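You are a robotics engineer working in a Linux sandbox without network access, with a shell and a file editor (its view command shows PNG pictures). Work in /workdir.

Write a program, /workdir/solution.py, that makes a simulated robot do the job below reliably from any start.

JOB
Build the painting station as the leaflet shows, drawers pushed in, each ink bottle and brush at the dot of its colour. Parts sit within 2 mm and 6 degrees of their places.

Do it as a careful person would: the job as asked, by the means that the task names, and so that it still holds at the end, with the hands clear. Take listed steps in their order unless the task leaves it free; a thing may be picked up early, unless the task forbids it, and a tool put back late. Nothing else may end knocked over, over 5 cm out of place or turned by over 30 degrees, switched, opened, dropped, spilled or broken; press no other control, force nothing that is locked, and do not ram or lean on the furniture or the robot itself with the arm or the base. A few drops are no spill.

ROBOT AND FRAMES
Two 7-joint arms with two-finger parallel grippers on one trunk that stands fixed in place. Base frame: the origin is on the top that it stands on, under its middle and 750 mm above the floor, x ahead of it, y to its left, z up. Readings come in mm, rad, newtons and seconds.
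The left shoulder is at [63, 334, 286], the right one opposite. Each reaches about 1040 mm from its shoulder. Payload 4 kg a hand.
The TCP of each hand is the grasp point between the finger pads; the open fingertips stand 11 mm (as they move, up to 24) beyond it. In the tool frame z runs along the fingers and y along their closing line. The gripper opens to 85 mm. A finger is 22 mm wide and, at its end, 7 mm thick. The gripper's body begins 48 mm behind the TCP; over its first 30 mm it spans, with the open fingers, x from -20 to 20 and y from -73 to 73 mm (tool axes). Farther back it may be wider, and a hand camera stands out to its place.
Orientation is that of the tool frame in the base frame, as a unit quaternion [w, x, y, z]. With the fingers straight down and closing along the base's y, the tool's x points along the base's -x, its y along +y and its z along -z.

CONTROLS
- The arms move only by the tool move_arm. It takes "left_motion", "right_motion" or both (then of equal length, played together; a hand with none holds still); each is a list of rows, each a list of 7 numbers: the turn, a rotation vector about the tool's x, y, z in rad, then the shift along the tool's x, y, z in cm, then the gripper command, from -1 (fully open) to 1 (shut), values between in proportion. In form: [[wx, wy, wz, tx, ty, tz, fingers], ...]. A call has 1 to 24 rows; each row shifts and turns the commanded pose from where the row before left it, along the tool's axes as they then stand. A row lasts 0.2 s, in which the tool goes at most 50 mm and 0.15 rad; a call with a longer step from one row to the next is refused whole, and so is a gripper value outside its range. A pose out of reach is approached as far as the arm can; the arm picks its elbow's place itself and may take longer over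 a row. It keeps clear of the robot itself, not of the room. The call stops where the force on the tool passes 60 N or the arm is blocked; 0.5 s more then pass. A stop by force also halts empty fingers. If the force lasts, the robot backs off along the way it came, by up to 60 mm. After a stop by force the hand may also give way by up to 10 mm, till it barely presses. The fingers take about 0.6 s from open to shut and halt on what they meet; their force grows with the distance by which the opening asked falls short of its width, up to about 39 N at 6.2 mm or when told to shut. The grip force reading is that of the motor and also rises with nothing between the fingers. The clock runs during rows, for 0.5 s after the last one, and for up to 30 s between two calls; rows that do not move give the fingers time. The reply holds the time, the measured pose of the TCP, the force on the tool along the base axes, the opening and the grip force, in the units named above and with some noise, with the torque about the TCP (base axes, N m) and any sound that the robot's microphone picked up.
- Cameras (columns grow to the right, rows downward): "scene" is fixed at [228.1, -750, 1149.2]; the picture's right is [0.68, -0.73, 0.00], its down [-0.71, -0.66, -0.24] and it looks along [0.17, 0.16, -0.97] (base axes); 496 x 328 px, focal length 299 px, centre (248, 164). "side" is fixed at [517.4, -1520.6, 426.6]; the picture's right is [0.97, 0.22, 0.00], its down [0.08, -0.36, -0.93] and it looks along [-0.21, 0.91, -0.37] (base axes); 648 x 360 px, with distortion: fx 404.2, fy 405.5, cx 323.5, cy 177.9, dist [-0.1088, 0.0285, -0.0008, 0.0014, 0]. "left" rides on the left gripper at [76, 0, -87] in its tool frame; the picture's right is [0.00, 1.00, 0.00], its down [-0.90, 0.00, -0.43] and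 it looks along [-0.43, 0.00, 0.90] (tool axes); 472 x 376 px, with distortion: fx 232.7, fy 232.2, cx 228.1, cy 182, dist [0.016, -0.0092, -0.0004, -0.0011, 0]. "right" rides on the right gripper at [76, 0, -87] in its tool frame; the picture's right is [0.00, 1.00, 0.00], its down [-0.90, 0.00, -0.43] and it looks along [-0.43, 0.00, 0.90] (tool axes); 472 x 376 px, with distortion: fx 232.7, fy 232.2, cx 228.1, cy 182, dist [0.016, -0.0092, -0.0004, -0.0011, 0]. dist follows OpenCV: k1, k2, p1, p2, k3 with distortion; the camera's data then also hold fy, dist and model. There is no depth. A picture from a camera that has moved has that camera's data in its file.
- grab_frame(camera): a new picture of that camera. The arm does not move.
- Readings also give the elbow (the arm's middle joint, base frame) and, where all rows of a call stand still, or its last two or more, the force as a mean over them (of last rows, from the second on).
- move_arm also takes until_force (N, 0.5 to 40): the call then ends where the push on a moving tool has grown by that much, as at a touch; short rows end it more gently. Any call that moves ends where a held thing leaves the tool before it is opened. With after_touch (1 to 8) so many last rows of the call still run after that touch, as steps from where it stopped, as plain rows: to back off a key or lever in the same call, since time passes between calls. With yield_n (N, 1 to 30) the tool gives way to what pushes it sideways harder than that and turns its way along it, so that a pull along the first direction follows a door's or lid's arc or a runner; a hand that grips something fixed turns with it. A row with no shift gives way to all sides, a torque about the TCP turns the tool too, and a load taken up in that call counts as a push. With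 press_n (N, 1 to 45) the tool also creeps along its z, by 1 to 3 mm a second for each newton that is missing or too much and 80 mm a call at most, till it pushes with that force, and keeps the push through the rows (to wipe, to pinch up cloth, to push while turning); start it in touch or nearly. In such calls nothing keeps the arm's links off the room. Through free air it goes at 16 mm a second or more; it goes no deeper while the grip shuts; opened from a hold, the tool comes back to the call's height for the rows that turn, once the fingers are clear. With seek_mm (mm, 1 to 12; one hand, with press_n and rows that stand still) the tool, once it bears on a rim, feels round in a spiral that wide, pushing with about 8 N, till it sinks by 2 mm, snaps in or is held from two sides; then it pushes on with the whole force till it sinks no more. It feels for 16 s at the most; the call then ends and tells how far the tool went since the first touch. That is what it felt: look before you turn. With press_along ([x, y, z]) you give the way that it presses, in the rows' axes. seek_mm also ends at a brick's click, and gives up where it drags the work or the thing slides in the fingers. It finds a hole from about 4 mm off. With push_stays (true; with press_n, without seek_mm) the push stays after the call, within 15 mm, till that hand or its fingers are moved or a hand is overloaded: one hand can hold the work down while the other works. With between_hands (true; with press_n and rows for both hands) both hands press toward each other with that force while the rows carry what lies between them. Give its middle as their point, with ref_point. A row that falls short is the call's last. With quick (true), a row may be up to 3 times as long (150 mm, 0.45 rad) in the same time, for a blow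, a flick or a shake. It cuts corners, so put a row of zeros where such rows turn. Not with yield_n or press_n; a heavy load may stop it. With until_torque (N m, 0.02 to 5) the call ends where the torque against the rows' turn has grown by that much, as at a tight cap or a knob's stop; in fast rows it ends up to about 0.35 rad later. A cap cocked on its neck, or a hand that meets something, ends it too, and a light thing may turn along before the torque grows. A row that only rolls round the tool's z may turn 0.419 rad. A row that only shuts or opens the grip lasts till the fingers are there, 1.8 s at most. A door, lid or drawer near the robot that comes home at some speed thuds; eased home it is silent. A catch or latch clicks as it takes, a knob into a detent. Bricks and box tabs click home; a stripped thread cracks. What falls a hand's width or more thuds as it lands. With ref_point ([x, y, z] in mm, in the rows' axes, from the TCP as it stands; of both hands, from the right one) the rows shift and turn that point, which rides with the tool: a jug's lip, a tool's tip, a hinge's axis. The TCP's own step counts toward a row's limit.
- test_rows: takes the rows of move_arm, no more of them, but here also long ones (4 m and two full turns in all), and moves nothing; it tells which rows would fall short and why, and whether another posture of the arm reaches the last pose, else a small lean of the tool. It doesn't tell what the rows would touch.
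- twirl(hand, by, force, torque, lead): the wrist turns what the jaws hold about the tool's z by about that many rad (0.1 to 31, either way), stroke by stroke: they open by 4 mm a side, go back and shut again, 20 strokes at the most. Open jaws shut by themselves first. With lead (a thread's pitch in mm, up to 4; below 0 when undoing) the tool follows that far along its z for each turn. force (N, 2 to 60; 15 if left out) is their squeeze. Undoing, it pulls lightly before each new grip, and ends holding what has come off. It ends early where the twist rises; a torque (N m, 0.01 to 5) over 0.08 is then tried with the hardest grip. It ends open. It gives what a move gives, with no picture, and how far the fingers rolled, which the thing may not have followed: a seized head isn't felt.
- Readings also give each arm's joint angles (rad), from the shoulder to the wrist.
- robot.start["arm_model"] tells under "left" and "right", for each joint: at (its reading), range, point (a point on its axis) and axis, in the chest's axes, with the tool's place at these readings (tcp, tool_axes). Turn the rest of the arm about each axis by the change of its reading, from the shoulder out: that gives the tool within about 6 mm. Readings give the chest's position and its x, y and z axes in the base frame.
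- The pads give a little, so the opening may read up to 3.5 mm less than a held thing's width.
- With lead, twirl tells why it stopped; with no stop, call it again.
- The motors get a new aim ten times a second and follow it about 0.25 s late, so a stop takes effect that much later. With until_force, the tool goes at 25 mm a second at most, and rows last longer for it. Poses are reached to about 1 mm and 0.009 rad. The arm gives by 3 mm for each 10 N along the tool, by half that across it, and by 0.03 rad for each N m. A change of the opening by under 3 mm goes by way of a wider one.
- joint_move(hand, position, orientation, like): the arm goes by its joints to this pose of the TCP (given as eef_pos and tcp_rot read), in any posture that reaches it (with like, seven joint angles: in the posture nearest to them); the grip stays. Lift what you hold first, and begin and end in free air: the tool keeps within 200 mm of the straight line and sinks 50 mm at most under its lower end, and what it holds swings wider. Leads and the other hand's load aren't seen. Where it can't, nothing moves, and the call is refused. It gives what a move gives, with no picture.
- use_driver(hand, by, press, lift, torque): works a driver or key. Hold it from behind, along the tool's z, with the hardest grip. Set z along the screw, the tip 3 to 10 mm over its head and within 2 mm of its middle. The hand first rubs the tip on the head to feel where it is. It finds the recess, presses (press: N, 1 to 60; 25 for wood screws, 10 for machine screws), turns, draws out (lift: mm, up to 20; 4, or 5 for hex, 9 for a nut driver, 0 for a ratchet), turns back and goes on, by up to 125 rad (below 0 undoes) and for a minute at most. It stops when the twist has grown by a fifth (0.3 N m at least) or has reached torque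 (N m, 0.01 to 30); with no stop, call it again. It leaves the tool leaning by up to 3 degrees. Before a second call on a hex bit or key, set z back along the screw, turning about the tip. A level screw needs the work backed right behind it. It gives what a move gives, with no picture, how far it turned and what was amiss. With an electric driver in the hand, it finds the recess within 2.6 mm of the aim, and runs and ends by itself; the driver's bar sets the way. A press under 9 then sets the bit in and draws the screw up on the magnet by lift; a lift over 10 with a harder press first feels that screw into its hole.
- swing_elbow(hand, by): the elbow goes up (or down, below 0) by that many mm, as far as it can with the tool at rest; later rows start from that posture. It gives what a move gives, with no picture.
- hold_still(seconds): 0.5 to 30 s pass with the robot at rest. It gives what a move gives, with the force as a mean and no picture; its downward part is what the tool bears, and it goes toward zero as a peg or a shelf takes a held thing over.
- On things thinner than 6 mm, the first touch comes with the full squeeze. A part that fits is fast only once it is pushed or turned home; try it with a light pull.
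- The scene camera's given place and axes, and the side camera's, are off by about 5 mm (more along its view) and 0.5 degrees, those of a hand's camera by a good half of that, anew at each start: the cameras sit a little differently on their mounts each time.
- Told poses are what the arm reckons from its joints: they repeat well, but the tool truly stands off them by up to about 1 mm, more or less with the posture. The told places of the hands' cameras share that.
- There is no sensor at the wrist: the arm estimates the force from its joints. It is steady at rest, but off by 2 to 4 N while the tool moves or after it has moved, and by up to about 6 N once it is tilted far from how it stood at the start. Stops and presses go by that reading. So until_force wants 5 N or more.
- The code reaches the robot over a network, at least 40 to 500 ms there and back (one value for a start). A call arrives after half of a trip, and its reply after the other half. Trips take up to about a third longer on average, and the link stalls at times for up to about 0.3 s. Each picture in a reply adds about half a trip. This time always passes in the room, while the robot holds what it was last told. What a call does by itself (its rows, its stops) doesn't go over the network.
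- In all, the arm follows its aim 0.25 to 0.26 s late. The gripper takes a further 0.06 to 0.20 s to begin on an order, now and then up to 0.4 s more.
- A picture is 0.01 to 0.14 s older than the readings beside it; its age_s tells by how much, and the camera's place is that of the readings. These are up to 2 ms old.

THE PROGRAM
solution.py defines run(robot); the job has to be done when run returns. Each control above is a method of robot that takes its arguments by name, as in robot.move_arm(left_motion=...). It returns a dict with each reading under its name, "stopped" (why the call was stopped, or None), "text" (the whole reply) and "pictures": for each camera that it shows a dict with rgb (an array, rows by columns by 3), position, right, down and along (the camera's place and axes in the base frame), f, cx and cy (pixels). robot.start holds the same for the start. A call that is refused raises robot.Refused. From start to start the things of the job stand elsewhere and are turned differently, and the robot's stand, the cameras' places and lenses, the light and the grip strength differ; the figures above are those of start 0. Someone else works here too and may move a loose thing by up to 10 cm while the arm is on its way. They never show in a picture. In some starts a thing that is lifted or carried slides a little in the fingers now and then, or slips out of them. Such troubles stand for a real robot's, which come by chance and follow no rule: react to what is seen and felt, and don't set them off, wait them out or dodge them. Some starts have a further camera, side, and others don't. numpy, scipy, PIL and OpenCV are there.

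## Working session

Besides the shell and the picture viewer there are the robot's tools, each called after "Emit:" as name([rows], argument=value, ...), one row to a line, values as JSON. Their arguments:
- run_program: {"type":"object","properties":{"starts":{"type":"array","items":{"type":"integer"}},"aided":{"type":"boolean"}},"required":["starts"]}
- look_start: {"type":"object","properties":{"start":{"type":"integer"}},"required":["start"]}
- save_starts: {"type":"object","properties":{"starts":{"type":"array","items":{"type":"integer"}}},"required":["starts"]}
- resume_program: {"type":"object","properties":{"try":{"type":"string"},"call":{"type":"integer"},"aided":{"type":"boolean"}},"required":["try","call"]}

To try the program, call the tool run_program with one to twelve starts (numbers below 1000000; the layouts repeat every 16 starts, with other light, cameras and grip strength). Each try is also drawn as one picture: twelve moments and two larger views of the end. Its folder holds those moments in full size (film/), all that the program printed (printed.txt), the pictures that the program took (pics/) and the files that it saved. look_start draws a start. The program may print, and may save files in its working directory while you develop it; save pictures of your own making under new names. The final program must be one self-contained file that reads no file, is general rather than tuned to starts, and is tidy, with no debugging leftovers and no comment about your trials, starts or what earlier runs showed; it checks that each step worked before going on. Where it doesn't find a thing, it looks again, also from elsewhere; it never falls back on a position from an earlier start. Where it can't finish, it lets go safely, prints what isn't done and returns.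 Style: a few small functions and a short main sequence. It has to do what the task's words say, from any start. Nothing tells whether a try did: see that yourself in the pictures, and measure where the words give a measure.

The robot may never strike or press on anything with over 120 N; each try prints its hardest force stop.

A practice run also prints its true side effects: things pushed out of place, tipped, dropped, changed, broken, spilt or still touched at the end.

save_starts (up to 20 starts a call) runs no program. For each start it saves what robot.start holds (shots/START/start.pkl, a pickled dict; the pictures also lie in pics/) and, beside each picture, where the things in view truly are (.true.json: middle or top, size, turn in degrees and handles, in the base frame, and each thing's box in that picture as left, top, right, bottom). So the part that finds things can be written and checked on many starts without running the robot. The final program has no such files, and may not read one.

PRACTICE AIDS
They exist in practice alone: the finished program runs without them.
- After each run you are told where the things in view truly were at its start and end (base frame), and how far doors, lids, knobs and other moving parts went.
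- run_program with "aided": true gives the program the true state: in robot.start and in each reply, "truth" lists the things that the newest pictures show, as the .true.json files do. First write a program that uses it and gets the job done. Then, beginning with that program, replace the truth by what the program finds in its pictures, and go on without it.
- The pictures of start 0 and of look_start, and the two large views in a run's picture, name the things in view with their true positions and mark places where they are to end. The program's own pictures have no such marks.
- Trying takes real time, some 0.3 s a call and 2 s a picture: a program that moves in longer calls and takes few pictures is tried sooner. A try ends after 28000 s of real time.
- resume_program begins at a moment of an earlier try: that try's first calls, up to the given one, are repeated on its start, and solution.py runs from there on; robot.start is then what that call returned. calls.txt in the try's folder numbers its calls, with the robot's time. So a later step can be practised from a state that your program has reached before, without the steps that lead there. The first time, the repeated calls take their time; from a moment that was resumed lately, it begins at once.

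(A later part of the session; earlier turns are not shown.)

```bash
cd /workdir; cat src/e_arm.py src/f_plan.py
```

```text
# ---------------------------------------------------------------- the arm

UPPER_ARM, FOREARM, HAND = 420.8, 314.3, 309
DOWN = pose(turn=(0, 180, 0))
EASY_RANGE = np.array([(-130, 70), (-12, 120), (-90, 90), (20, 143), (-110, 110), (10, 112), (-160, 160)])


def rows_between(a, b):
    """How many rows a brisk move from one pose to the other takes."""
    step = inv(a) @ b
    return max(norm(step[:3, 3]) / 36, norm(carry(step, -UP * HAND) + UP * HAND) / 36, norm(turn_of(step)) / 8)


def straight(a, b, pace=1):
    """The poses, one for each row, along the line from a to b."""
    step, count = inv(a) @ b, int(rows_between(a, b) / pace) + 1
    return [a @ pose(step[:3, 3] * k / count, turn_of(step) * k / count) for k in range(1, count + 1)]


def tool_in(reply, hand):
    w, *xyz = reply[hand + '_tcp_rot']
    return pose(reply[hand + '_eef_pos'], Rotation.from_quat([*xyz, w]).as_rotvec(degrees=True))


class Arm:
    """The right arm with its gripper and camera."""

    def __init__(self, robot):
        self.robot, self.opening = robot, 85
        self.note(robot.start)
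        swivel, pivot = robot.start['arm_model']['right']['point'][:2]
        self.shoulder = np.add(robot.start['chest position'], (*swivel[:2], pivot[2]))
        self.camera = Camera(self.tool, robot.start['pictures']['right'])

    def note(self, reply):
        self.tool, self.width = tool_in(reply, 'right'), reply['right_width']
        self.angles, self.stopped = np.degrees(reply['right_joint angles']), reply['stopped']

    def joints(self, tool):
        """The joint angles that reach a pose with the elbow straight up."""
        x, y, z = wrist = carry(tool, -UP * HAND) - self.shoulder
        elbow = np.arccos(np.clip((wrist @ wrist - UPPER_ARM ** 2 - FOREARM ** 2) / (2 * UPPER_ARM * FOREARM), -1, 1))
        lift = np.arctan2(np.hypot(x, y), z) - np.arctan2(FOREARM * np.sin(elbow), UPPER_ARM + FOREARM * np.cos(elbow))
        swing, lift, elbow = np.degrees([np.arctan2(y, x), lift, elbow])
        hand = tilt(-lift - elbow) @ spin(-swing) @ tool
        roll, twist = np.degrees([np.arctan2(hand[1, 2], hand[0, 2]), np.arctan2(-hand[2, 1], hand[2, 0])])
        return np.array([swing, lift, 0, elbow, -roll, angle(hand[:3, 2], UP), -twist])

    def tool_at(self, joints):
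        swing, lift, _, elbow, roll, bend, twist = joints
        wrist = pose(self.shoulder) @ spin(swing) @ tilt(lift) @ pose(UP * UPPER_ARM) @ tilt(elbow) @ pose(UP * FOREARM)
        return wrist @ spin(-roll) @ tilt(bend) @ spin(180 - twist) @ pose(UP * HAND)

    def strain(self, tool):
        """How awkward a pose is: nothing if it is easy to reach, infinite if it is out of reach."""
        slack = np.abs(EASY_RANGE.T - self.joints(tool).clip(*EASY_RANGE.T)).min(0)
        return np.sum(np.maximum(1 - slack / (20, 15, 20, 10, 20, 15, 20), 0) ** 2) if slack.all() else np.inf

    def arc(self, target):
        """Poses on the way to the target that turn all joints evenly, within their ranges."""
        first, last = self.joints(self.tool), self.joints(target)
        first[6] += 360 * round((self.angles[6] - first[6]) / 360)
        poses = [self.tool_at(joints) for joints in np.linspace(first, last, 9)]
        count = int(8.3 * max(map(rows_between, poses, poses[1:]))) + 2
        poses = [self.tool_at(joints) for joints in np.linspace(first, last, count)]
        return [raised(at, z - at[2, 3]) for at, z in zip(poses, np.linspace(self.tool[2, 3], target[2, 3], count))]

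    def move(self, rows, **options):
        try:
            self.note(self.robot.move_arm(right_motion=[[*row, 1 - self.opening / 42.5] for row in rows], **options))
        except self.robot.Refused as refusal:
            raise Trouble(f'a move was refused ({refusal})') from refusal

    def follow(self, poses, pace=1, **options):
        """Moves from pose to pose in straight lines; tells whether it got through without a stop."""
        path = [self.tool]
        for target in poses:
            path += straight(path[-1], target, pace)
        steps = [inv(a) @ b for a, b in zip(path, path[1:])]
        rows = [[*np.radians(turn_of(step)).tolist(), *(step[:3, 3] / 10).tolist()] for step in steps]
        for k in range(0, len(rows), 24):
            self.move(rows[k:k + 24], **options)
            if self.stopped:
                return False
        if rows_between(self.tool, path[-1]) > .12:
            self.note(self.robot.hold_still(seconds=.6))
        return True

    def go(self, *poses, pace=1):
        if not self.follow(poses, pace):
            raise Trouble(f'the arm was stopped ({self.stopped})')

    def feel_in(self):
        """Feels round on a rim until the held part sinks into its hole."""
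        self.move([[0] * 6] * 2, press_n=9, seek_mm=3, press_along=(-self.tool[2, :3]).tolist())

    def set_fingers(self, opening):
        self.opening = float(min(opening, 85))
        self.go(self.tool, self.tool, self.tool)

    def unwind(self):
        """Brings the elbow back up if it has wandered to the side."""
        if abs(self.angles[2]) > 40:
            *xyz, w = Rotation.from_matrix(self.tool[:3, :3]).as_quat().tolist()
            with contextlib.suppress(self.robot.Refused):
                self.note(self.robot.joint_move(hand='right', position=self.tool[:3, 3].tolist(), orientation=[w, *xyz],
                                                like=np.radians(self.joints(self.tool)).tolist()))

    def look(self):
        view = View(self.camera, self.robot.grab_frame(camera='right')['pictures']['right'], self.width)
        self.tool = view.tool
        return view


def make_room(robot):
    """Moves the left hand to its own side of the table."""
    shift = tool_in(robot.start, 'left')[:3, :3].T @ (0, 3.6, 0)
    robot.move_arm(left_motion=[[0, 0, 0, *shift.tolist(), -1]] * 7)


# ---------------------------------------------------------------- choosing grips and ways

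def skin(solids, spacing):
    """Points spread over the faces of these solids."""
    points = []
    for solid in solids:
        for a, b, c in solid[ConvexHull(solid).simplices]:
            n = int(max(norm(b - a), norm(c - a), norm(c - b)) / spacing) + 1
            points += [a + (b - a) * i / n + (c - a) * j / n for i in range(n + 1) for j in range(n + 1 - i)]
    return np.array(points)[np.unique(np.round(np.array(points) / spacing * 2), axis=0, return_index=True)[1]]


@functools.cache
def hand_skin(opening):
    return np.vstack([*fingers(opening), skin(fingers(opening), 4), skin(HAND_BODY, 8)])


class Heights:
    """How high things stand, seen from above and widened by a margin; the leaflet and the arm's column included."""
    CELL, CORNER, SIZE = 2, np.array([-200, -1300]), np.array([500, 700])

    def __init__(self, arm, things, margin):
        x, y = np.indices(self.SIZE) * self.CELL + self.CORNER[:, None, None]
        column = np.hypot(x - arm.shoulder[0], y - arm.shoulder[1]) < 58
        self.map = np.zeros(self.SIZE, np.float32)
        for solid in sorted((carry(at, s) for shape, at in things for s in shape.solids), key=lambda s: s[:, 2].max()):
            cv2.fillConvexPoly(self.map, cv2.convexHull(self.cells(solid)[:, ::-1].copy()), solid[:, 2].max())
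        self.map = np.maximum(self.map, np.where(column, 380, np.clip((125 - x) / .56, 0, 290))).astype(np.float32)
        self.map = cv2.dilate(self.map, cv2.getStructuringElement(cv2.MORPH_ELLIPSE, (margin + 1,) * 2))

    def cells(self, points):
        return np.round((points[:, :2] - self.CORNER) / self.CELL).clip(0, self.SIZE - 1).astype(np.int32)

    def gap(self, at, points, floor=0):
        """How far these points, carried to the pose, could sink before they touch."""
        points = carry(at, points)
        return (points[:, 2] - np.maximum(self.map[tuple(self.cells(points).T)], floor)).min()


# A move: its cost, the tool's pose at the grasp, the part's pose in the tool, its width, the opening for it, its target.
Move = collections.namedtuple('Move', 'cost tool hold width opening target', defaults=(np.inf, *[None] * 5))


def cheapest(moves):
    return min([Move(), *moves], key=lambda move: move.cost)


def hangs_down(tool):
    """Whether the fingers point downward and close about level."""
    return tool[2, 2] < -.42 and abs(tool[2, 1]) < .52


class Planner:
    """Weighs the ways to take a part and to set it down among the other things."""

    def __init__(self, arm, part, others):
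        self.arm, self.part = arm, part
        self.tight, self.wide = Heights(arm, others, 2), Heights(arm, others, 8)

    def cost(self, tool, *openings):
        """How awkward it is to come down to this pose with the fingers so far open."""
        strain = self.arm.strain(tool) + self.arm.strain(raised(tool, 100)) / 2 if hangs_down(tool) else np.inf
        if strain == np.inf or min(self.tight.gap(tool, hand_skin(opening)) for opening in openings) < .5:
            return np.inf
        crowded = self.wide.gap(tool, hand_skin(max(openings))) < 0
        return strain + crowded + (angle(tool[:3, 2], -UP) / 25) ** 2

    def grasp(self, at, own, play, width, depth, aim, lean):
        """The grasp of the part at this pose, as deep as the ground allows."""
        tool = at @ aim @ tilt(lean) @ pose(UP * (depth - fingertip(width)))
        if not hangs_down(tool):
            return Move()
        pads = np.vstack(fingers(width)[0:3:2])
        tool = raised(tool, max(0, 1.8 - self.tight.gap(tool, pads)))
        bite = (at @ aim)[2, 3] - carry(tool, pads)[:, 2].min()
        if bite < 1 or own.gap(tool, hand_skin(width + play)) < 0:
            return Move()
        detour = abs(self.arm.joints(tool)[6] - self.arm.angles[6]) / 300
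        off_centre = norm(aim[:2, 3]) / 25 + abs(tool[2, 1]) * 4
        cost = self.cost(tool, width, width + play) + detour + off_centre + 3 / bite
        return Move(cost, tool, inv(tool) @ at, width, min(width + play, 85))

    def grasps(self, at, play=OPEN_TO_TAKE):
        """The best grasp for each way of holding the part that lies at this pose; the fingers pass it with that play."""
        own = Heights(self.arm, [(self.part.shape, raised(at, 4))], 2)
        if self.part.shape.round:
            at = at @ spin(np.degrees(np.arctan2(at[2, 1], at[2, 0])))
        found = [cheapest(self.grasp(at @ turn, own, play, *grip, lean) for turn in self.part.turns)
                 for grip in self.part.grips for lean in (-8, 8, *range(-180, 180, 15))]
        return [move for move in found if move.cost < np.inf]

    def best(self, grasps, target, *via):
        """The cheapest move from one of the grasps to the target."""
        moves = []
        for move, turn in itertools.product(grasps, self.part.turns):
            cost = max(self.cost(at @ turn @ inv(move.hold), move.width, move.width + OPEN_TO_LEAVE) for at in (target, *via))
            if cost < np.inf:
                cost += self.blindness(target @ turn, move.hold)
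                moves.append(move._replace(cost=move.cost + cost, target=target @ turn))
        return cheapest(moves)

    def blindness(self, at, hold):
        """How badly the camera sees a part so held just above this pose: end on, or with its foot hidden."""
        eye = carry(inv(hold), self.arm.camera.mount[:3, 3])
        hidden = self.tight.gap(raised(at, self.part.sink + 7), line((0, 0, 0), eye, 3)) < 0
        return max(0, 25 - angle(unit(eye), UP)) / 8 + 1.5 * hidden

    def rests(self, turns):
        """Poses in which the part, so turned, can rest on a free stretch of the mat, in easy reach."""
        shape = self.part.shape
        room = cv2.distanceTransform((np.abs(self.tight.map - MAT) < 1).astype(np.uint8), cv2.DIST_L2, 5) * Heights.CELL
        x, y = np.indices(room.shape) * Heights.CELL + Heights.CORNER[:, None, None]
        unease = np.abs(np.hypot(x - self.arm.shoulder[0], y - self.arm.shoulder[1]) - 450)
        best = np.argmax(np.minimum(room, shape.radius + 40) - unease / 10)
        return [pose((x.flat[best], y.flat[best], 0)) @ spin(yaw) @ rest_on(shape, turned, MAT) for turned in turns
                for yaw in range(0, 360, 360 if shape.round and abs(turned[2, 2]) > .9 else 45)]

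    def to_goal(self, grasps, goals):
        """The cheapest move to one of the goals, earlier ones preferred."""
        moves = [self.best(grasps, *goal) for goal in goals]
        return cheapest(move._replace(cost=move.cost + .7 * k) for k, move in enumerate(moves))

    def by_way_of(self, rests, grasps, goals):
        """The first move of the cheapest way to a goal on which the part is set down and gripped anew."""
        def step(hops, plans):
            return cheapest(hop._replace(cost=hop.cost + 3 + then.cost) for hop, then in zip(hops, plans))

        choices = [self.grasps(rest) for rest in rests]
        plans = [self.to_goal(choice, goals) for choice in choices]
        hops = [[self.best(choice, rest) for rest in rests] for choice in choices]
        for _ in range(2):
            plans = [cheapest([plan, step(row, plans)]) for plan, row in zip(plans, hops)]
        return step([self.best(grasps, rest) for rest in rests], plans)

    def move(self, grasps, goals, detour=False):
        """The part's next move: to one of its goals, or else to a handier rest on the way."""
        move = self.to_goal(grasps, goals)
        move = move._replace(cost=move.cost + 30 * detour)
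        for turns, worth in ((self.part.rests[:2 if self.part.shape.round else 1], 7), (self.part.rests, 60)):
            if move.cost > worth:
                move = cheapest([move, self.by_way_of(self.rests(turns), grasps, goals)])
        return move
```

```bash
cd /workdir; cat src/g_job.py
```

```text
# ---------------------------------------------------------------- the work

WORK_AREA = (100, 620), (-1170, -130)
SURVEY = [(x, y) for x, ys in ((270, (-960, -720, -500, -280)), (430, (-280, -500, -720, -960))) for y in ys]
ON_TABLE, ON_STATION = (TABLE, MAT + 2), (MAT + 16, MAT + 59)
DRAWER_SET_DOWN, DRAWER_LET_GO = 61, (34, 41, 48)
# How far a gripped part may well be off: across the pads, between them and upward, then about these axes.
RESTING, SLIDING, SLIPPED = (1.5, 1.5, .1, .3, .2, 2), (.2, .3, 2, .3, 2, .2), (3, .3, 10, .3, 15, .3)


class Bench:
    """What is known of the things on the table, and how the hand looks for them."""

    def __init__(self, robot):
        self.arm, self.parts, self.base = Arm(robot), leaflet(), Thing('base', BASE)
        self.things = [self.base, Thing('rack', RACK), Thing('block', BLOCK),
                       *sorted(self.parts, key=lambda part: part.shape in (DRAWER, POST))]
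        self.mat = self.held = self.hold = self.held_width = None

    def place_of(self, thing):
        if thing is self.held:
            return self.arm.tool @ self.hold
        return self.base.at @ thing.goal if thing.fitted else thing.at

    def others(self, *but):
        """The shapes and poses of all things found so far, but for these."""
        return [(thing.shape, self.place_of(thing)) for thing in self.things if thing not in but and thing.at is not None]

    def loose(self):
        return [thing for thing in self.things[1:] if not thing.fitted and thing is not self.held]

    def obstacles(self, *but):
        return ([self.mat] if self.mat else []) + self.others(self.held, *but)

    def hover(self, target):
        """Brings the hand over the target pose, high enough to clear everything on the way."""
        arm, heights = self.arm, Heights(self.arm, self.obstacles(), 10)
        load = hand_skin(round(arm.width if self.held else arm.opening))
        if self.held:
            load = np.vstack([load, carry(self.hold, self.held.shape.points)])
        path = arm.arc(target)
        floor = 80 if norm(target[:2, 3] - arm.tool[:2, 3]) > 70 else 0
        level = max(at[2, 3] + 15 - heights.gap(at, load, floor) for at in path)
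        arm.go(*(raised(at, max(0, level - at[2, 3])) for at in path))
        arm.unwind()

    def look_at(self, place, distance=235):
        """A view from above, the hand leaning as much as its reach demands."""
        x, y = np.subtract(place[:2], self.arm.shoulder[:2])
        leans = (pose((*place[:2], MAT), unit(np.array([y, -x, 0])) * lean) for lean in range(-20, 45, 5))
        self.hover(min((at @ spin(180) @ DOWN @ pose(-UP * distance) for at in leans),
                       key=lambda tool: self.arm.strain(tool) + angle(tool[:3, 2], -UP) / 25))
        return self.arm.look()

    def charts(self, near):
        """Charts from fresh views: first of the stretch around a place, then of the whole table."""
        x, y = np.clip(near[:2], (270, -1000), (450, -280))
        self.arm.opening = self.arm.opening if self.held else 85
        yield Chart([self.look_at((x, y + side)) for side in (-70, 70)], WORK_AREA[0], (y - 240, y + 240))
        yield Chart([self.look_at(place) for place in SURVEY], *WORK_AREA)

    def update(self, chart, heights=ON_TABLE):
        """Checks the loose things that the chart's views show, and looks for those that are not where they were."""
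        for thing in self.loose():
            if thing.at is not None and in_view(thing.shape, thing.at, chart.views, self.others(thing)):
                at, value = locate(thing.shape, thing.at, chart.views, self.others(thing), self.mat)
                thing.at = at if value > .55 else None
        for thing in self.loose():
            if thing.at is None:
                thing.at = chart.find(thing.shape, self.others(thing), self.mat, heights)

    def survey(self):
        """Finds the base, measures the camera's mount over it, and finds everything else."""
        arm = self.arm
        arm.go(raised(arm.tool, max(0, 350 - arm.tool[2, 3])))
        for _ in range(3):
            views = [self.look_at(place) for place in SURVEY]
            arm.camera.mat = mat_colour(views)
            chart = Chart(views, *WORK_AREA)
            self.base.at = chart.find_base(chart.find_mat())
            if self.calibrate():
                chart = Chart(views, *WORK_AREA)
                self.mat = chart.find_mat()
                return self.update(chart)
        raise Trouble('the base was not found')

    def calibrate(self):
        x, y = self.base.at[:2, 3] - self.arm.shoulder[:2]
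        views = []
        for roll in (135, 45, -45, -135):
            self.hover(pose((*self.base.at[:2, 3], 140)) @ spin(np.degrees(np.arctan2(y, x)) + 180 + roll) @ DOWN)
            views.append(self.arm.look())
        flat = tip_over(self.base.at[:3, 2], UP) @ self.base.at
        flat[:3, 3] = *self.base.at[:2, 3], MAT
        self.base.at = calibrate(self.arm.camera, views, flat)
        return min(agreement(BASE, self.base.at, [view]) for view in views) > .7

    def search(self, thing, near):
        for chart, heights in ((chart, z) for chart in self.charts(near) for z in (ON_TABLE, ON_STATION)):
            self.update(chart, heights)
            if thing.at is not None:
                return
        raise Trouble(f'the {thing.name} was not found')

    def search_base(self):
        """Finds the base again, with what has been built on it."""
        before = self.base.at
        for chart in self.charts(before[:3, 3]):
            for self.base.at in (before, chart.find_base(self.mat)):
                self.base.at, value = locate(BASE, self.base.at, chart.views, self.others(self.base), self.mat, 6, 5)
                if value > .6:
                    return
        self.base.at = before

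    def measure_hold(self, view, spread):
        """Measures how the part lies in the fingers; gives how well the view bears that out."""
        if abs(self.arm.width - self.held_width) > 3.5:
            raise Trouble('it is not in the fingers')
        value, self.hold = self.fit_hold(view, spread, 6)
        return value

    def fit_hold(self, view, spread, reach, down=0, swing=0):
        """A part slides down between the pads or pivots there."""
        shape, others, tool = self.held.shape, self.others(self.held), view.tool
        across = spin(np.degrees(np.arctan2(-tool[0, 1], tool[1, 1])))
        pivot = pose(carry(tool, UP * (fingertip(self.held_width) - 8))) @ across
        at = fit(shape, tool @ self.hold, [view], spread, others, reach, pivot, (0, 0, -down, 0, swing, 0))
        return agreement(shape, at, [view], others), inv(tool) @ at

    def track_hold(self, view):
        """Measures the hold of a part that hangs free, however far it has slid."""
        value = self.measure_hold(view, SLIDING)
        if value < .62:
            tries = [self.fit_hold(view, SLIPPED, 8, down, swing) for down in (-6, 0, 6, 12) for swing in range(-24, 25, 8)]
            self.hold = max([(value + .12, self.hold), *tries], key=lambda pair: pair[0])[1]

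    def measure_goal(self, part, view):
        """The part's goal, measured against the base or, for a bottle, the deck."""
        others = self.others(self.base)
        fits = [fit(BASE, self.base.at, [view], (off, off, .3, .15, .15, off / 2), others, 2.5 * off) for off in (2, 5, 8)]
        values = [agreement(BASE, at, [view], others) + bonus for at, bonus in zip(fits, (0, -.15, -.15))]
        at = fits[np.argmax(values)]
        if max(values) < .45:
            self.search_base()
            raise Trouble('the base was not where it had been')
        self.base.at = at
        if 'bottle' not in part.name:
            return at @ part.goal
        deck = next(thing for thing in self.parts if thing.shape is DECK)
        at = fit(DECK, self.place_of(deck), [view], (1, 1, .3, .15, .15, .7), self.others(deck), 4)
        return at @ inv(deck.goal) @ part.goal

    def sits(self, part, view):
        """Whether the view shows the part at its goal; notes where it is seen."""
        goal, others = self.measure_goal(part, view), self.others(part)
        part.at = fit(part.shape, goal, [view], (1, 1, .3, .7, .7, 1), others, 3)
        off = carry(inv(goal) @ part.at, part.shape.middle) - part.shape.middle
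        return norm(off) < 2.5 and agreement(part.shape, part.at, [view], others) > .4


class Builder(Bench):
    """Takes parts and fits them."""

    def plan(self, part, detour=False):
        goal, planner = self.base.at @ part.goal, Planner(self.arm, part, self.obstacles(part))
        goals = [[goal]]
        if part.shape is DRAWER:
            goals = [[goal @ pose((0, -out, 0)) for out in (end, DRAWER_SET_DOWN)] for end in DRAWER_LET_GO]
        if self.held:
            return planner.move([Move(0, self.arm.tool, self.hold, self.held_width)], goals, detour)
        for play in (OPEN_TO_TAKE, OPEN_TO_TAKE / 2, OPEN_TO_TAKE / 4):
            move = planner.move(planner.grasps(part.at, play), goals)
            if move.target is not None:
                return move
        raise Trouble('no grip reaches it')

    def sight(self, part):
        """Looks closely at a part from where it is to be taken; gives the move for it."""
        for _ in range(4):
            if part.at is None:
                self.search(part, self.arm.tool[:3, 3])
            move = self.plan(part)
            self.arm.opening = min(move.opening + 15, 85)
            self.hover(move.tool @ pose(-UP * 70))
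            at, value = relocate(part.shape, part.at, [self.arm.look()], self.others(part), self.mat, 4, 6)
            if value > .55:
                part.at = at
                return self.plan(part)
            self.search(part, part.at[:3, 3])
        raise Trouble('it does not show clearly')

    def take(self, part):
        """Grips a part and lifts it clear."""
        arm, move = self.arm, self.sight(part)
        arm.opening = move.opening
        self.hover(raised(move.tool, 40))
        if not arm.follow([move.tool], .14, until_force=10):
            raise Trouble('the fingers met something beside it')
        arm.set_fingers(0)
        view = arm.look()
        self.held, self.hold, self.held_width = part, inv(arm.tool) @ move.tool @ move.hold, move.width
        self.measure_hold(view, RESTING)
        arm.go(raised(arm.tool, 45), pace=.4)

    def tool_for(self, at):
        return at @ inv(self.hold)

    def let_go(self):
        self.held.at, self.held = self.place_of(self.held), None
        self.arm.set_fingers(self.arm.width + OPEN_TO_LEAVE)
        self.arm.go(raised(self.arm.tool, 50), pace=.5)

    def lower_to(self, at):
        """Brings the held part to a pose and measures its hold there; gives the view."""
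        before = self.hold
        self.arm.go(self.tool_for(at), pace=.7)
        view = self.arm.look()
        self.track_hold(view)
        if rows_between(before, self.hold) > .6:
            raise Trouble('it has shifted in the fingers')
        return view

    def set_down(self, at):
        self.hover(self.tool_for(raised(at, 20)))
        self.lower_to(raised(at, 20))
        self.arm.follow([self.tool_for(raised(at, z)) for z in (8, -3)], .1, until_force=6)
        self.let_go()

    def put_away(self):
        """Sets the held part down on the mat, on one of its sides or else as it hangs."""
        planner, grasp = Planner(self.arm, self.held, self.obstacles()), Move(0, self.arm.tool, self.hold, self.held_width)
        hanging = planner.rests([pose(turn=turn_of(self.place_of(self.held)))])
        for rests in (planner.rests(self.held.rests), hanging, [raised(at, 15) for at in hanging]):
            target = cheapest(planner.best([grasp], rest) for rest in rests).target
            if target is not None:
                return self.set_down(target)
        raise Trouble('there is no way to set it down')

    def line_up(self, part, offset, heights):
        """Lowers the held part in stages toward its goal, so offset, measuring both at each; gives that target."""
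        target = self.base.at @ part.goal @ offset
        self.hover(self.tool_for(raised(target, heights[0])))
        for height in heights:
            target = self.measure_goal(part, self.lower_to(raised(target, height))) @ offset
        return target

    def is_home(self, target):
        off = inv(target) @ self.place_of(self.held)
        return off[2, 3] < 2.5 and angle(off[:3, 2], UP) < 6

    def insert(self, part, turn):
        """Puts the held part into its holes and presses it home."""
        arm, target = self.arm, self.line_up(part, turn, [part.sink + 35, part.sink + 7])
        entry = self.tool_for(raised(target, part.sink + 2))
        arm.follow([entry, entry, self.tool_for(raised(target, -3))], .14, until_force=8)
        if not self.is_home(target):
            arm.feel_in()
        self.measure_hold(arm.look(), SLIDING)
        if not self.is_home(target):
            raise Trouble('it did not go in')
        self.let_go()

    def slide_in(self, drawer, out):
        """Sets the drawer down before its bay and slides it in as far as the fingers allow."""
        arm = self.arm
        start = self.line_up(drawer, pose((0, -DRAWER_SET_DOWN, 0)), [55, 8])
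        end = start @ pose((0, DRAWER_SET_DOWN - out, 0))
        if not arm.follow([self.tool_for(raised(at, .5)) for at in (start, start, end)], .14, until_force=10):
            arm.go(self.tool_for(raised(start, 1)), pace=.2)
            raise Trouble('it did not go in')
        self.let_go()

    def in_bay(self, drawer):
        if drawer is self.held or drawer.at is None:
            return False
        off = inv(self.base.at @ drawer.goal) @ drawer.at
        return norm(off[[0, 2], 3]) < 4 and -52 < off[1, 3] < 4 and norm(turn_of(off)) < 10

    def push_home(self, drawer):
        """Pushes the drawer's knob with the side of the shut fingers."""
        arm, planner = self.arm, Planner(self.arm, drawer, self.obstacles(drawer))
        knob, pads = self.base.at @ drawer.goal @ pose((0, -43, 15)), skin(fingers(0)[0:3:2], 1.5)
        pushes = []
        for turn, side, lean in itertools.product((90, -90), range(-30, 31, 10), (-10, 0, 10)):
            hand = spin(turn) @ DOWN @ pose(turn=(side, lean, 0)) @ pose(UP * (7 - fingertip(0)))
            points = carry(hand, pads)
            front = points[np.hypot(points[:, 0], points[:, 2]) < 6, 1].max()
            pushes.append([knob @ pose((0, y - front, 0)) @ hand for y in (-max(DRAWER_LET_GO) - 6, .7)])
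        costs = [sum(planner.cost(tool, 0) for tool in push) + abs(arm.joints(push[0]) - arm.angles)[6] / 300 for push in pushes]
        if min(costs) == np.inf:
            raise Trouble('its knob is out of reach')
        start, end = pushes[np.argmin(costs)]
        arm.opening = 0
        self.hover(raised(start, 40))
        arm.follow([start, start, end], .14, until_force=10)
        back = pose(-8 * knob[:3, 1]) @ arm.tool
        arm.opening = 20
        arm.go(back, raised(back, 50), pace=.5)

    def confirm(self, part, view):
        """Notes whether the part sits at its goal; in doubt it is looked for and looked at again."""
        part.fitted = self.sits(part, view)
        if not part.fitted:
            self.search(part, part.at[:3, 3])
            part.fitted = self.sits(part, self.look_at((self.base.at @ part.goal)[:3, 3]))

    def advance(self, part, detour):
        """Makes the part's next move: onto the station, or to the mat for another grip."""
        if part.shape is DRAWER and self.in_bay(part):
            self.push_home(part)
            return self.confirm(part, self.arm.look())
        if not self.held:
            self.take(part)
        target = self.plan(part, detour).target
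        if target is None:
            return self.put_away()
        offset = inv(self.base.at @ part.goal) @ target
        if abs(offset[0, 3]) + abs(offset[2, 3]) > .01:
            self.set_down(target)
        elif part.shape is DRAWER:
            self.slide_in(part, -offset[1, 3])
        else:
            self.insert(part, offset)
            self.confirm(part, self.arm.look())

    def recover(self):
        """Gets the hand into free air after a step has failed."""
        arm = self.arm
        arm.follow([arm.tool] * 3)
        if self.held and abs(arm.width - self.held_width) > 3.5:
            self.held.at = self.held = None
        if not self.held:
            arm.opening = min(max(arm.opening, arm.width + OPEN_TO_LEAVE), 85)
        arm.follow([arm.tool, arm.tool, raised(arm.tool, 30)], .3)

    def fit_part(self, part):
        failures = 0
        for _ in range(16):
            if part.fitted:
                return
            try:
                self.advance(part, detour=failures >= 3)
                failures = 0
            except Trouble as trouble:
                print(f'{part.name}: {trouble}')
                failures += 1
                self.recover()
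        if not part.fitted:
            raise Trouble(f'the {part.name} could not be fitted')

    def inspect(self):
        """Checks that the things standing loose in the station are still in their places."""
        view = self.look_at(self.base.at[:3, 3])
        for part in self.parts:
            if part.shape.round and part.shape is not POST:
                self.confirm(part, view)

    def withdraw(self):
        """Leaves the hand empty and well above the table."""
        for _ in range(3):
            with contextlib.suppress(Trouble):
                self.recover()
                if self.held:
                    self.put_away()
                return self.arm.go(raised(self.arm.tool, max(0, 230 - self.arm.tool[2, 3])))


def run(robot):
    make_room(robot)
    builder = Builder(robot)
    try:
        builder.survey()
        for _ in range(3):
            for part in builder.parts:
                builder.fit_part(part)
            builder.inspect()
            if all(part.fitted for part in builder.parts):
                return
    except Trouble as trouble:
        print(f'Stopped: {trouble}.')
    builder.withdraw()
    print('Not done:', ', '.join(part.name for part in builder.parts if not part.fitted) or 'the last check')
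```

```bash
cd /workdir; cat src/a_geometry.py src/b_parts.py
```

```text
"""Builds the painting station with the right arm and its hand camera.

Lengths are in mm and angles in degrees; a pose is a 4 x 4 matrix in the robot's base frame.
The station's own axes run along it (x), to its back (y) and up (z).
"""
import collections
import contextlib
import functools
import itertools

import cv2
import numpy as np
from numpy.linalg import inv, norm
from scipy.spatial import ConvexHull
from scipy.spatial.transform import Rotation

UP = np.array([0., 0., 1.])


class Trouble(Exception):
    """A step did not work."""


# ---------------------------------------------------------------- geometry

def pose(place=(0, 0, 0), turn=(0, 0, 0)):
    """The pose with this place and rotation vector."""
    result = np.eye(4)
    result[:3, :3] = cv2.Rodrigues(np.radians(np.array(turn, float)))[0]
    result[:3, 3] = place
    return result


def spin(angle):
    return pose(turn=(0, 0, angle))


def tilt(angle):
    return pose(turn=(0, angle, 0))


def raised(frame, by):
    return pose(UP * by) @ frame


def carry(frame, points):
    return np.asarray(points) @ frame[:3, :3].T + frame[:3, 3]


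def turn_of(frame):
    return Rotation.from_matrix(frame[:3, :3]).as_rotvec(degrees=True)


def unit(vectors):
    return vectors / np.maximum(norm(vectors, axis=-1, keepdims=True), 1e-9)


def angle(a, b):
    return np.degrees(np.arccos(np.clip(np.dot(a, b), -1, 1)))


def tip_over(a, b):
    """The shortest rotation that takes the direction a to b."""
    return pose(turn=unit(np.cross(a, b)) * angle(a, b))


def box(xs, ys, zs):
    return np.array(list(itertools.product(xs, ys, zs)), float)


def slabs(*levels):
    """Corners of a solid from its (length, width, height) cross-sections."""
    return np.vstack([box((-x / 2, x / 2), (-y / 2, y / 2), [z]) for x, y, z in levels])


def ring(x, y, z, diameter):
    around = np.radians(np.arange(0, 360, 15))
    return np.c_[np.cos(around), np.sin(around), 0 * around] * diameter * .502 + (x, y, z)


def lathe(*levels):
    """Corners of a round solid from its (diameter, height) cross-sections."""
    return np.vstack([ring(0, 0, z, diameter) for diameter, z in levels])


def frame(x, y, z, length, width):
    return slabs((length, width, z))[[0, 1, 3, 2]] + (x, y, 0)


def line(a, b, spacing):
    count = max(1, round(norm(np.subtract(b, a)) / spacing))
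    return np.linspace(a, b, 2 * count + 1)[1::2]


class Shape:
    """Convex solids with loops marked on top, underneath or round them, and spots of known colour.

    `floor` is the height at which things rest on or in it; `falls` are the turns, other than upright, in which it rests.
    """

    def __init__(self, solids, top=(), under=(), bands=(), colours=(), spacing=2.5, round=False, floor=None,
                 falls=((0, 90, 0),)):
        self.solids, self.round, self.floor = solids, round, floor
        self.rests = [pose(turn=turn) for turn in ((0, 0, 0), *falls)]
        self.corners = np.vstack(solids)
        self.middle = (self.corners.min(0) + self.corners.max(0)) / 2
        self.radius = norm(self.corners - self.middle, axis=1).max()
        self.colours = [(colour, np.array(spot, float)) for colour, spots in colours for spot in spots]
        hulls = [ConvexHull(solid) for solid in solids]
        self.planes = [np.unique(hull.equations.round(4), axis=0) for hull in hulls]
        edges = [edge for hull in hulls for edge in self.edges_of(hull)]
        for loops, face in ((top, UP), (under, -UP), (bands, None)):
            for a, b in (pair for loop in loops for pair in zip(loop, np.roll(loop, 1, 0))):
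                normal = unit((a + b) * (1, 1, 0)) if face is None else face
                edges.append((a, b, normal, normal))
        rows = np.array([(point, unit(b - a), left, right)
                         for a, b, left, right in edges for point in line(a, b, spacing)])
        joined = sum((rows[:, 0] @ p[:, :3].T + p[:, 3]).max(1) < .05 for p in self.planes) > 1
        self.points, self.tangents, self.left, self.right = rows[~joined].transpose(1, 0, 2)
        bend = (self.left * self.right).sum(1)
        self.crisp = (bend < .35) | (bend > .99999)

    @staticmethod
    def edges_of(hull):
        normals = hull.equations[:, :3]
        for face, k in itertools.product(range(len(normals)), range(3)):
            other = hull.neighbors[face, k]
            if other > face and normals[face] @ normals[other] < .9999:
                yield (*hull.points[np.delete(hull.simplices[face], k)], normals[face], normals[other])

    def holds(self, points, margin):
        return np.any([(points @ p[:, :3].T + p[:, 3]).max(1) < margin for p in self.planes], 0)

    def hides(self, at, eye, points):
        """Which points this shape covers when it stands at the pose `at` and is seen from `eye`."""
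        back = inv(at)
        start, rays = carry(back, eye), carry(back, points) - carry(back, eye)
        covered = np.zeros(len(points), bool)
        near = norm(np.cross(unit(rays), self.middle - start), axis=1) < self.radius
        for planes in self.planes if near.any() else ():
            slope = rays[near] @ planes[:, :3].T
            cut = -(planes[:, :3] @ start + planes[:, 3] + .1) / np.where(slope == 0, 1e-9, slope)
            enter, leave = np.where(slope < 0, cut, 0).max(1), np.where(slope < 0, 1, cut).min(1)
            covered[near] |= enter < np.minimum(leave, 1)
        return covered

    def outline(self, at, eye):
        """Indices of the edge points that show from `eye`, and which of them lie on the silhouette."""
        sight = carry(inv(at), eye) - self.points
        left, right = (self.left * sight).sum(1) > 0, (self.right * sight).sum(1) > 0
        shown = np.flatnonzero((left != right) | (left & self.crisp))
        shown = shown[~self.hides(at, eye, carry(at, self.points[shown]))]
        return shown, (left != right)[shown]


# ---------------------------------------------------------------- the parts and the hand

INKS = {'yellow': -41, 'orange': -17, 'purple': 17, 'teal': 41}
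BRUSHES = {'red': -16, 'blue': 16}
SLOTS = (-112, -54, 4)
POSTS = (30, 114)
ENDS_AND_TOP = (0, 90, 0), (0, -90, 0), (0, 180, 0)


def axis(low, high, spacing=8):
    return line((0, 0, low), (0, 0, high), spacing)


def bottle_shape(ink):
    return Shape([lathe((19.5, 0), (20.8, 1.2), (20.8, 42.5), (19.6, 46.8)), lathe((19.6, 46.8), (18.2, 61), (12.5, 64.6)),
                  lathe((12.5, 64.6), (9.7, 70), (7.3, 71.3))], bands=[ring(0, 0, z, 20.8) for z in (18, 32.2)],
                 colours=[(ink, box((-5, 5), (-5, 5), (40, 49, 58)))], round=True)


def brush_shape(colour):
    return Shape([lathe((2.6, 0), (4.6, 2.8), (6.8, 35), (8.1, 75), (7.9, 92), (6.8, 119)),
                  lathe((6.8, 119), (5, 142.3)), lathe((5.2, 142.3), (6.6, 148), (2, 160.6))],
                 colours=[(colour, axis(36, 114))], round=True)


def holder_shape(length, width, height, floor):
    return Shape([slabs((length, width, 0), (length, width, height))], spacing=4, floor=floor, falls=(),
                 colours=[('grey', box(np.linspace(-.3, .3, 4) * length, (-.3 * width, .3 * width), [height]))])


BASE = Shape([slabs((252, 104, 0), (252, 104, 16)), box((-116, 8), (45.4, 49), (16, 23.6))],
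             [frame(x, 16, 16, 6.7, 56.7) for x in SLOTS] + [ring(x, 30, 16, 14.7) for x in POSTS]
             + [ring(72 + x, 30, 16, 8.5) for x in BRUSHES.values()] + [ring(72, -22, 16, 39.4)],
             colours=[('wood', box((-100, -50, 0, 35, 110), (-40, -20), [16]))], spacing=4, floor=16)
UPRIGHT = Shape([slabs((4.5, 54.5, 0), (6, 56, 1.5), (6, 56, 43)), slabs((6, 20, 43), (6, 20, 52.5), (3.5, 17.5, 54))],
                colours=[('walnut', box([0], (-20, -7, 7, 20), (16, 28, 40)))])
DECK = Shape([slabs((132, 56, 0), (132, 56, 12))],
             [frame(x, 0, 12, 6.8, 20.6) for x in (-58, 0, 58)]
             + [loop for x in INKS.values() for loop in (ring(x, 5, 12, 21.5), ring(x, -18, 12, 12))],
             [frame(x, 0, 0, 6.8, 20.6) for x in (-58, 0, 58)],
             colours=[(ink, [(x, -18, 12)]) for ink, x in INKS.items()] + [('wood', box((-56, 56), (-19, 19), [9]))],
             floor=12, falls=ENDS_AND_TOP)
DRAWER = Shape([np.vstack([box((-25.5, 25.5), (-28, 24.5), (0, 30)), box((-23.5, 23.5), [28.4], (0, 30))]),
                carry(pose((0, -28, 15), (90, 0, 0)), lathe((13, 7), (13, 15)))], [frame(0, -1.2, 30, 45.2, 45.6)],
               colours=[('wood', box((-12, 12), [25], [30])), ('walnut', line((0, -37, 15), (0, -41, 15), 2))],
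               falls=(*ENDS_AND_TOP, (-90, 0, 0)))
POST = Shape([lathe((12.6, 0), (14, 1.3), (14, 56)), lathe((9, 56), (9, 65.1), (5.7, 68))],
             colours=[('walnut', box((-3, 3), (-3, 3), (8, 22, 36, 50)))], round=True)
RAIL = Shape([slabs((104, 32, 0), (104, 32, 10))],
             [ring(x, 0, 10, 9.6) for x in (-42, -16, 16, 42)] + list(ring(x, y, 10, 8) for x in (-16, 16) for y in (-10.5, 10.5)),
             [ring(x, 0, 0, 9.6) for x in (-42, -16, 16, 42)],
             colours=[(colour, box([x], (-10.5, 10.5), [10])) for colour, x in BRUSHES.items()]
             + [('wood', box((-30, 30), (-8, 8), [8]))], falls=ENDS_AND_TOP)
POT = Shape([lathe((36.6, 0), (38, 1.6), (38, 40))], [ring(0, 0, 40, 34)],
            colours=[('grey', box((-9, 9), (-9, 9), (12, 32)))], round=True)
RACK = holder_shape(120, 68, 14, 4)
BLOCK = holder_shape(78, 30, 34, 4)


def fingertip(opening):
    """How far the fingertips stand beyond the TCP."""
    return np.sqrt(57 ** 2 - (opening / 2 - 5.5) ** 2) - 32.4


def fingers(opening):
    """The solids of the two fingers, their links and the palm, in the tool frame."""
    y, z = opening / 2, fingertip(opening)
    pad = np.vstack([box((-11, 11), (y, y + 7.5), [z]), box((-11, 11), (y, y + 12.5), (z - 6, z - 37))])
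    link = np.vstack([box((-14, 14), (y + 1, y + 14), [z - 37]), box((-14, 14), [y + 32], [z - 44]),
                      box((-19, 19), (5, 68), [-80])])
    return [pad, link, pad * (1, -1, 1), link * (1, -1, 1), slabs((30, 44, -48), (30, 84, -85))]


HAND_BODY = [slabs((40, 140, -80), (76, 80, -102), (92, 92, -160), (92, 92, -340)),
             box((-57, -32), (-19, 19), (-84, -122)), box((62, 102), (-17, 17), (-84, -117))]


OPEN_TO_TAKE, OPEN_TO_LEAVE = 14, 8


def grips(width, depth, points, turns=(0,)):
    """Ways to take a part: its width, how deep in the jaws the pads' aim lies, and that aim as a pose in the part."""
    return [(width, depth, pose(point) @ spin(turn) @ tilt(180)) for point in points for turn in turns]


def round_grips(width, depth, height, length):
    """A round part is taken by its sides at this height or, where it lies, by its ends."""
    return [*grips(width, depth, [(0, 0, height)]), (length, 8, pose((0, 0, length / 2), (90, 0, 0)))]


class Thing:
    """Something on the table; a part also has a goal on the station, into which it sinks by so much."""

    def __init__(self, name, shape, goal=(0, 0, 0), sink=0, grips=()):
        self.name, self.shape, self.goal, self.sink, self.grips = name, shape, pose(goal), sink, grips
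        self.turns = [spin(turn) for turn in range(0, 360, 15 if shape.round else 180 if shape is UPRIGHT else 360)]
        self.rests = shape.rests['brush' in name:]
        self.at, self.fitted = None, False


def leaflet():
    """The parts in the order in which the leaflet fits them."""
    drawer_grips = grips(51, 11, [(0, -16, 21)], (90, -90)) + grips(71.4, 9, [(0, -7.3, 15)], (0, 180))
    return [*(Thing('upright', UPRIGHT, (x, 16, 4), 12, grips(56, 11, [(0, 0, 35)])) for x in SLOTS),
            Thing('deck', DECK, (-54, 16, 47), 11, grips(56, 7, [(0, 0, 8), (-25, 0, 8), (25, 0, 8)], (0, 180))),
            *(Thing('drawer', DRAWER, (x, 16.6, 16), 0, drawer_grips) for x in (-83, -25)),
            *(Thing('post', POST, (x, 30, 4), 12, round_grips(14, 14, 44, 68)) for x in POSTS),
            Thing('rail', RAIL, (72, 30, 60), 12, grips(32, 6, [(0, 0, 7), (-20, 0, 7), (20, 0, 7)], (0, 180))),
            Thing('water pot', POT, (72, -22, 10), 6, round_grips(38, 11, 29, 40)),
            *(Thing(f'{ink} bottle', bottle_shape(ink), (x - 54, 21, 51), 8, round_grips(20.4, 10, 32, 71))
              for ink, x in INKS.items()),
            *(Thing(f'{colour} brush', brush_shape(colour), (72 + x, 30, 10), 60, grips(8, 12, [(0, 0, 94), (0, 0, 55)]))
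              for colour, x in BRUSHES.items())]
```

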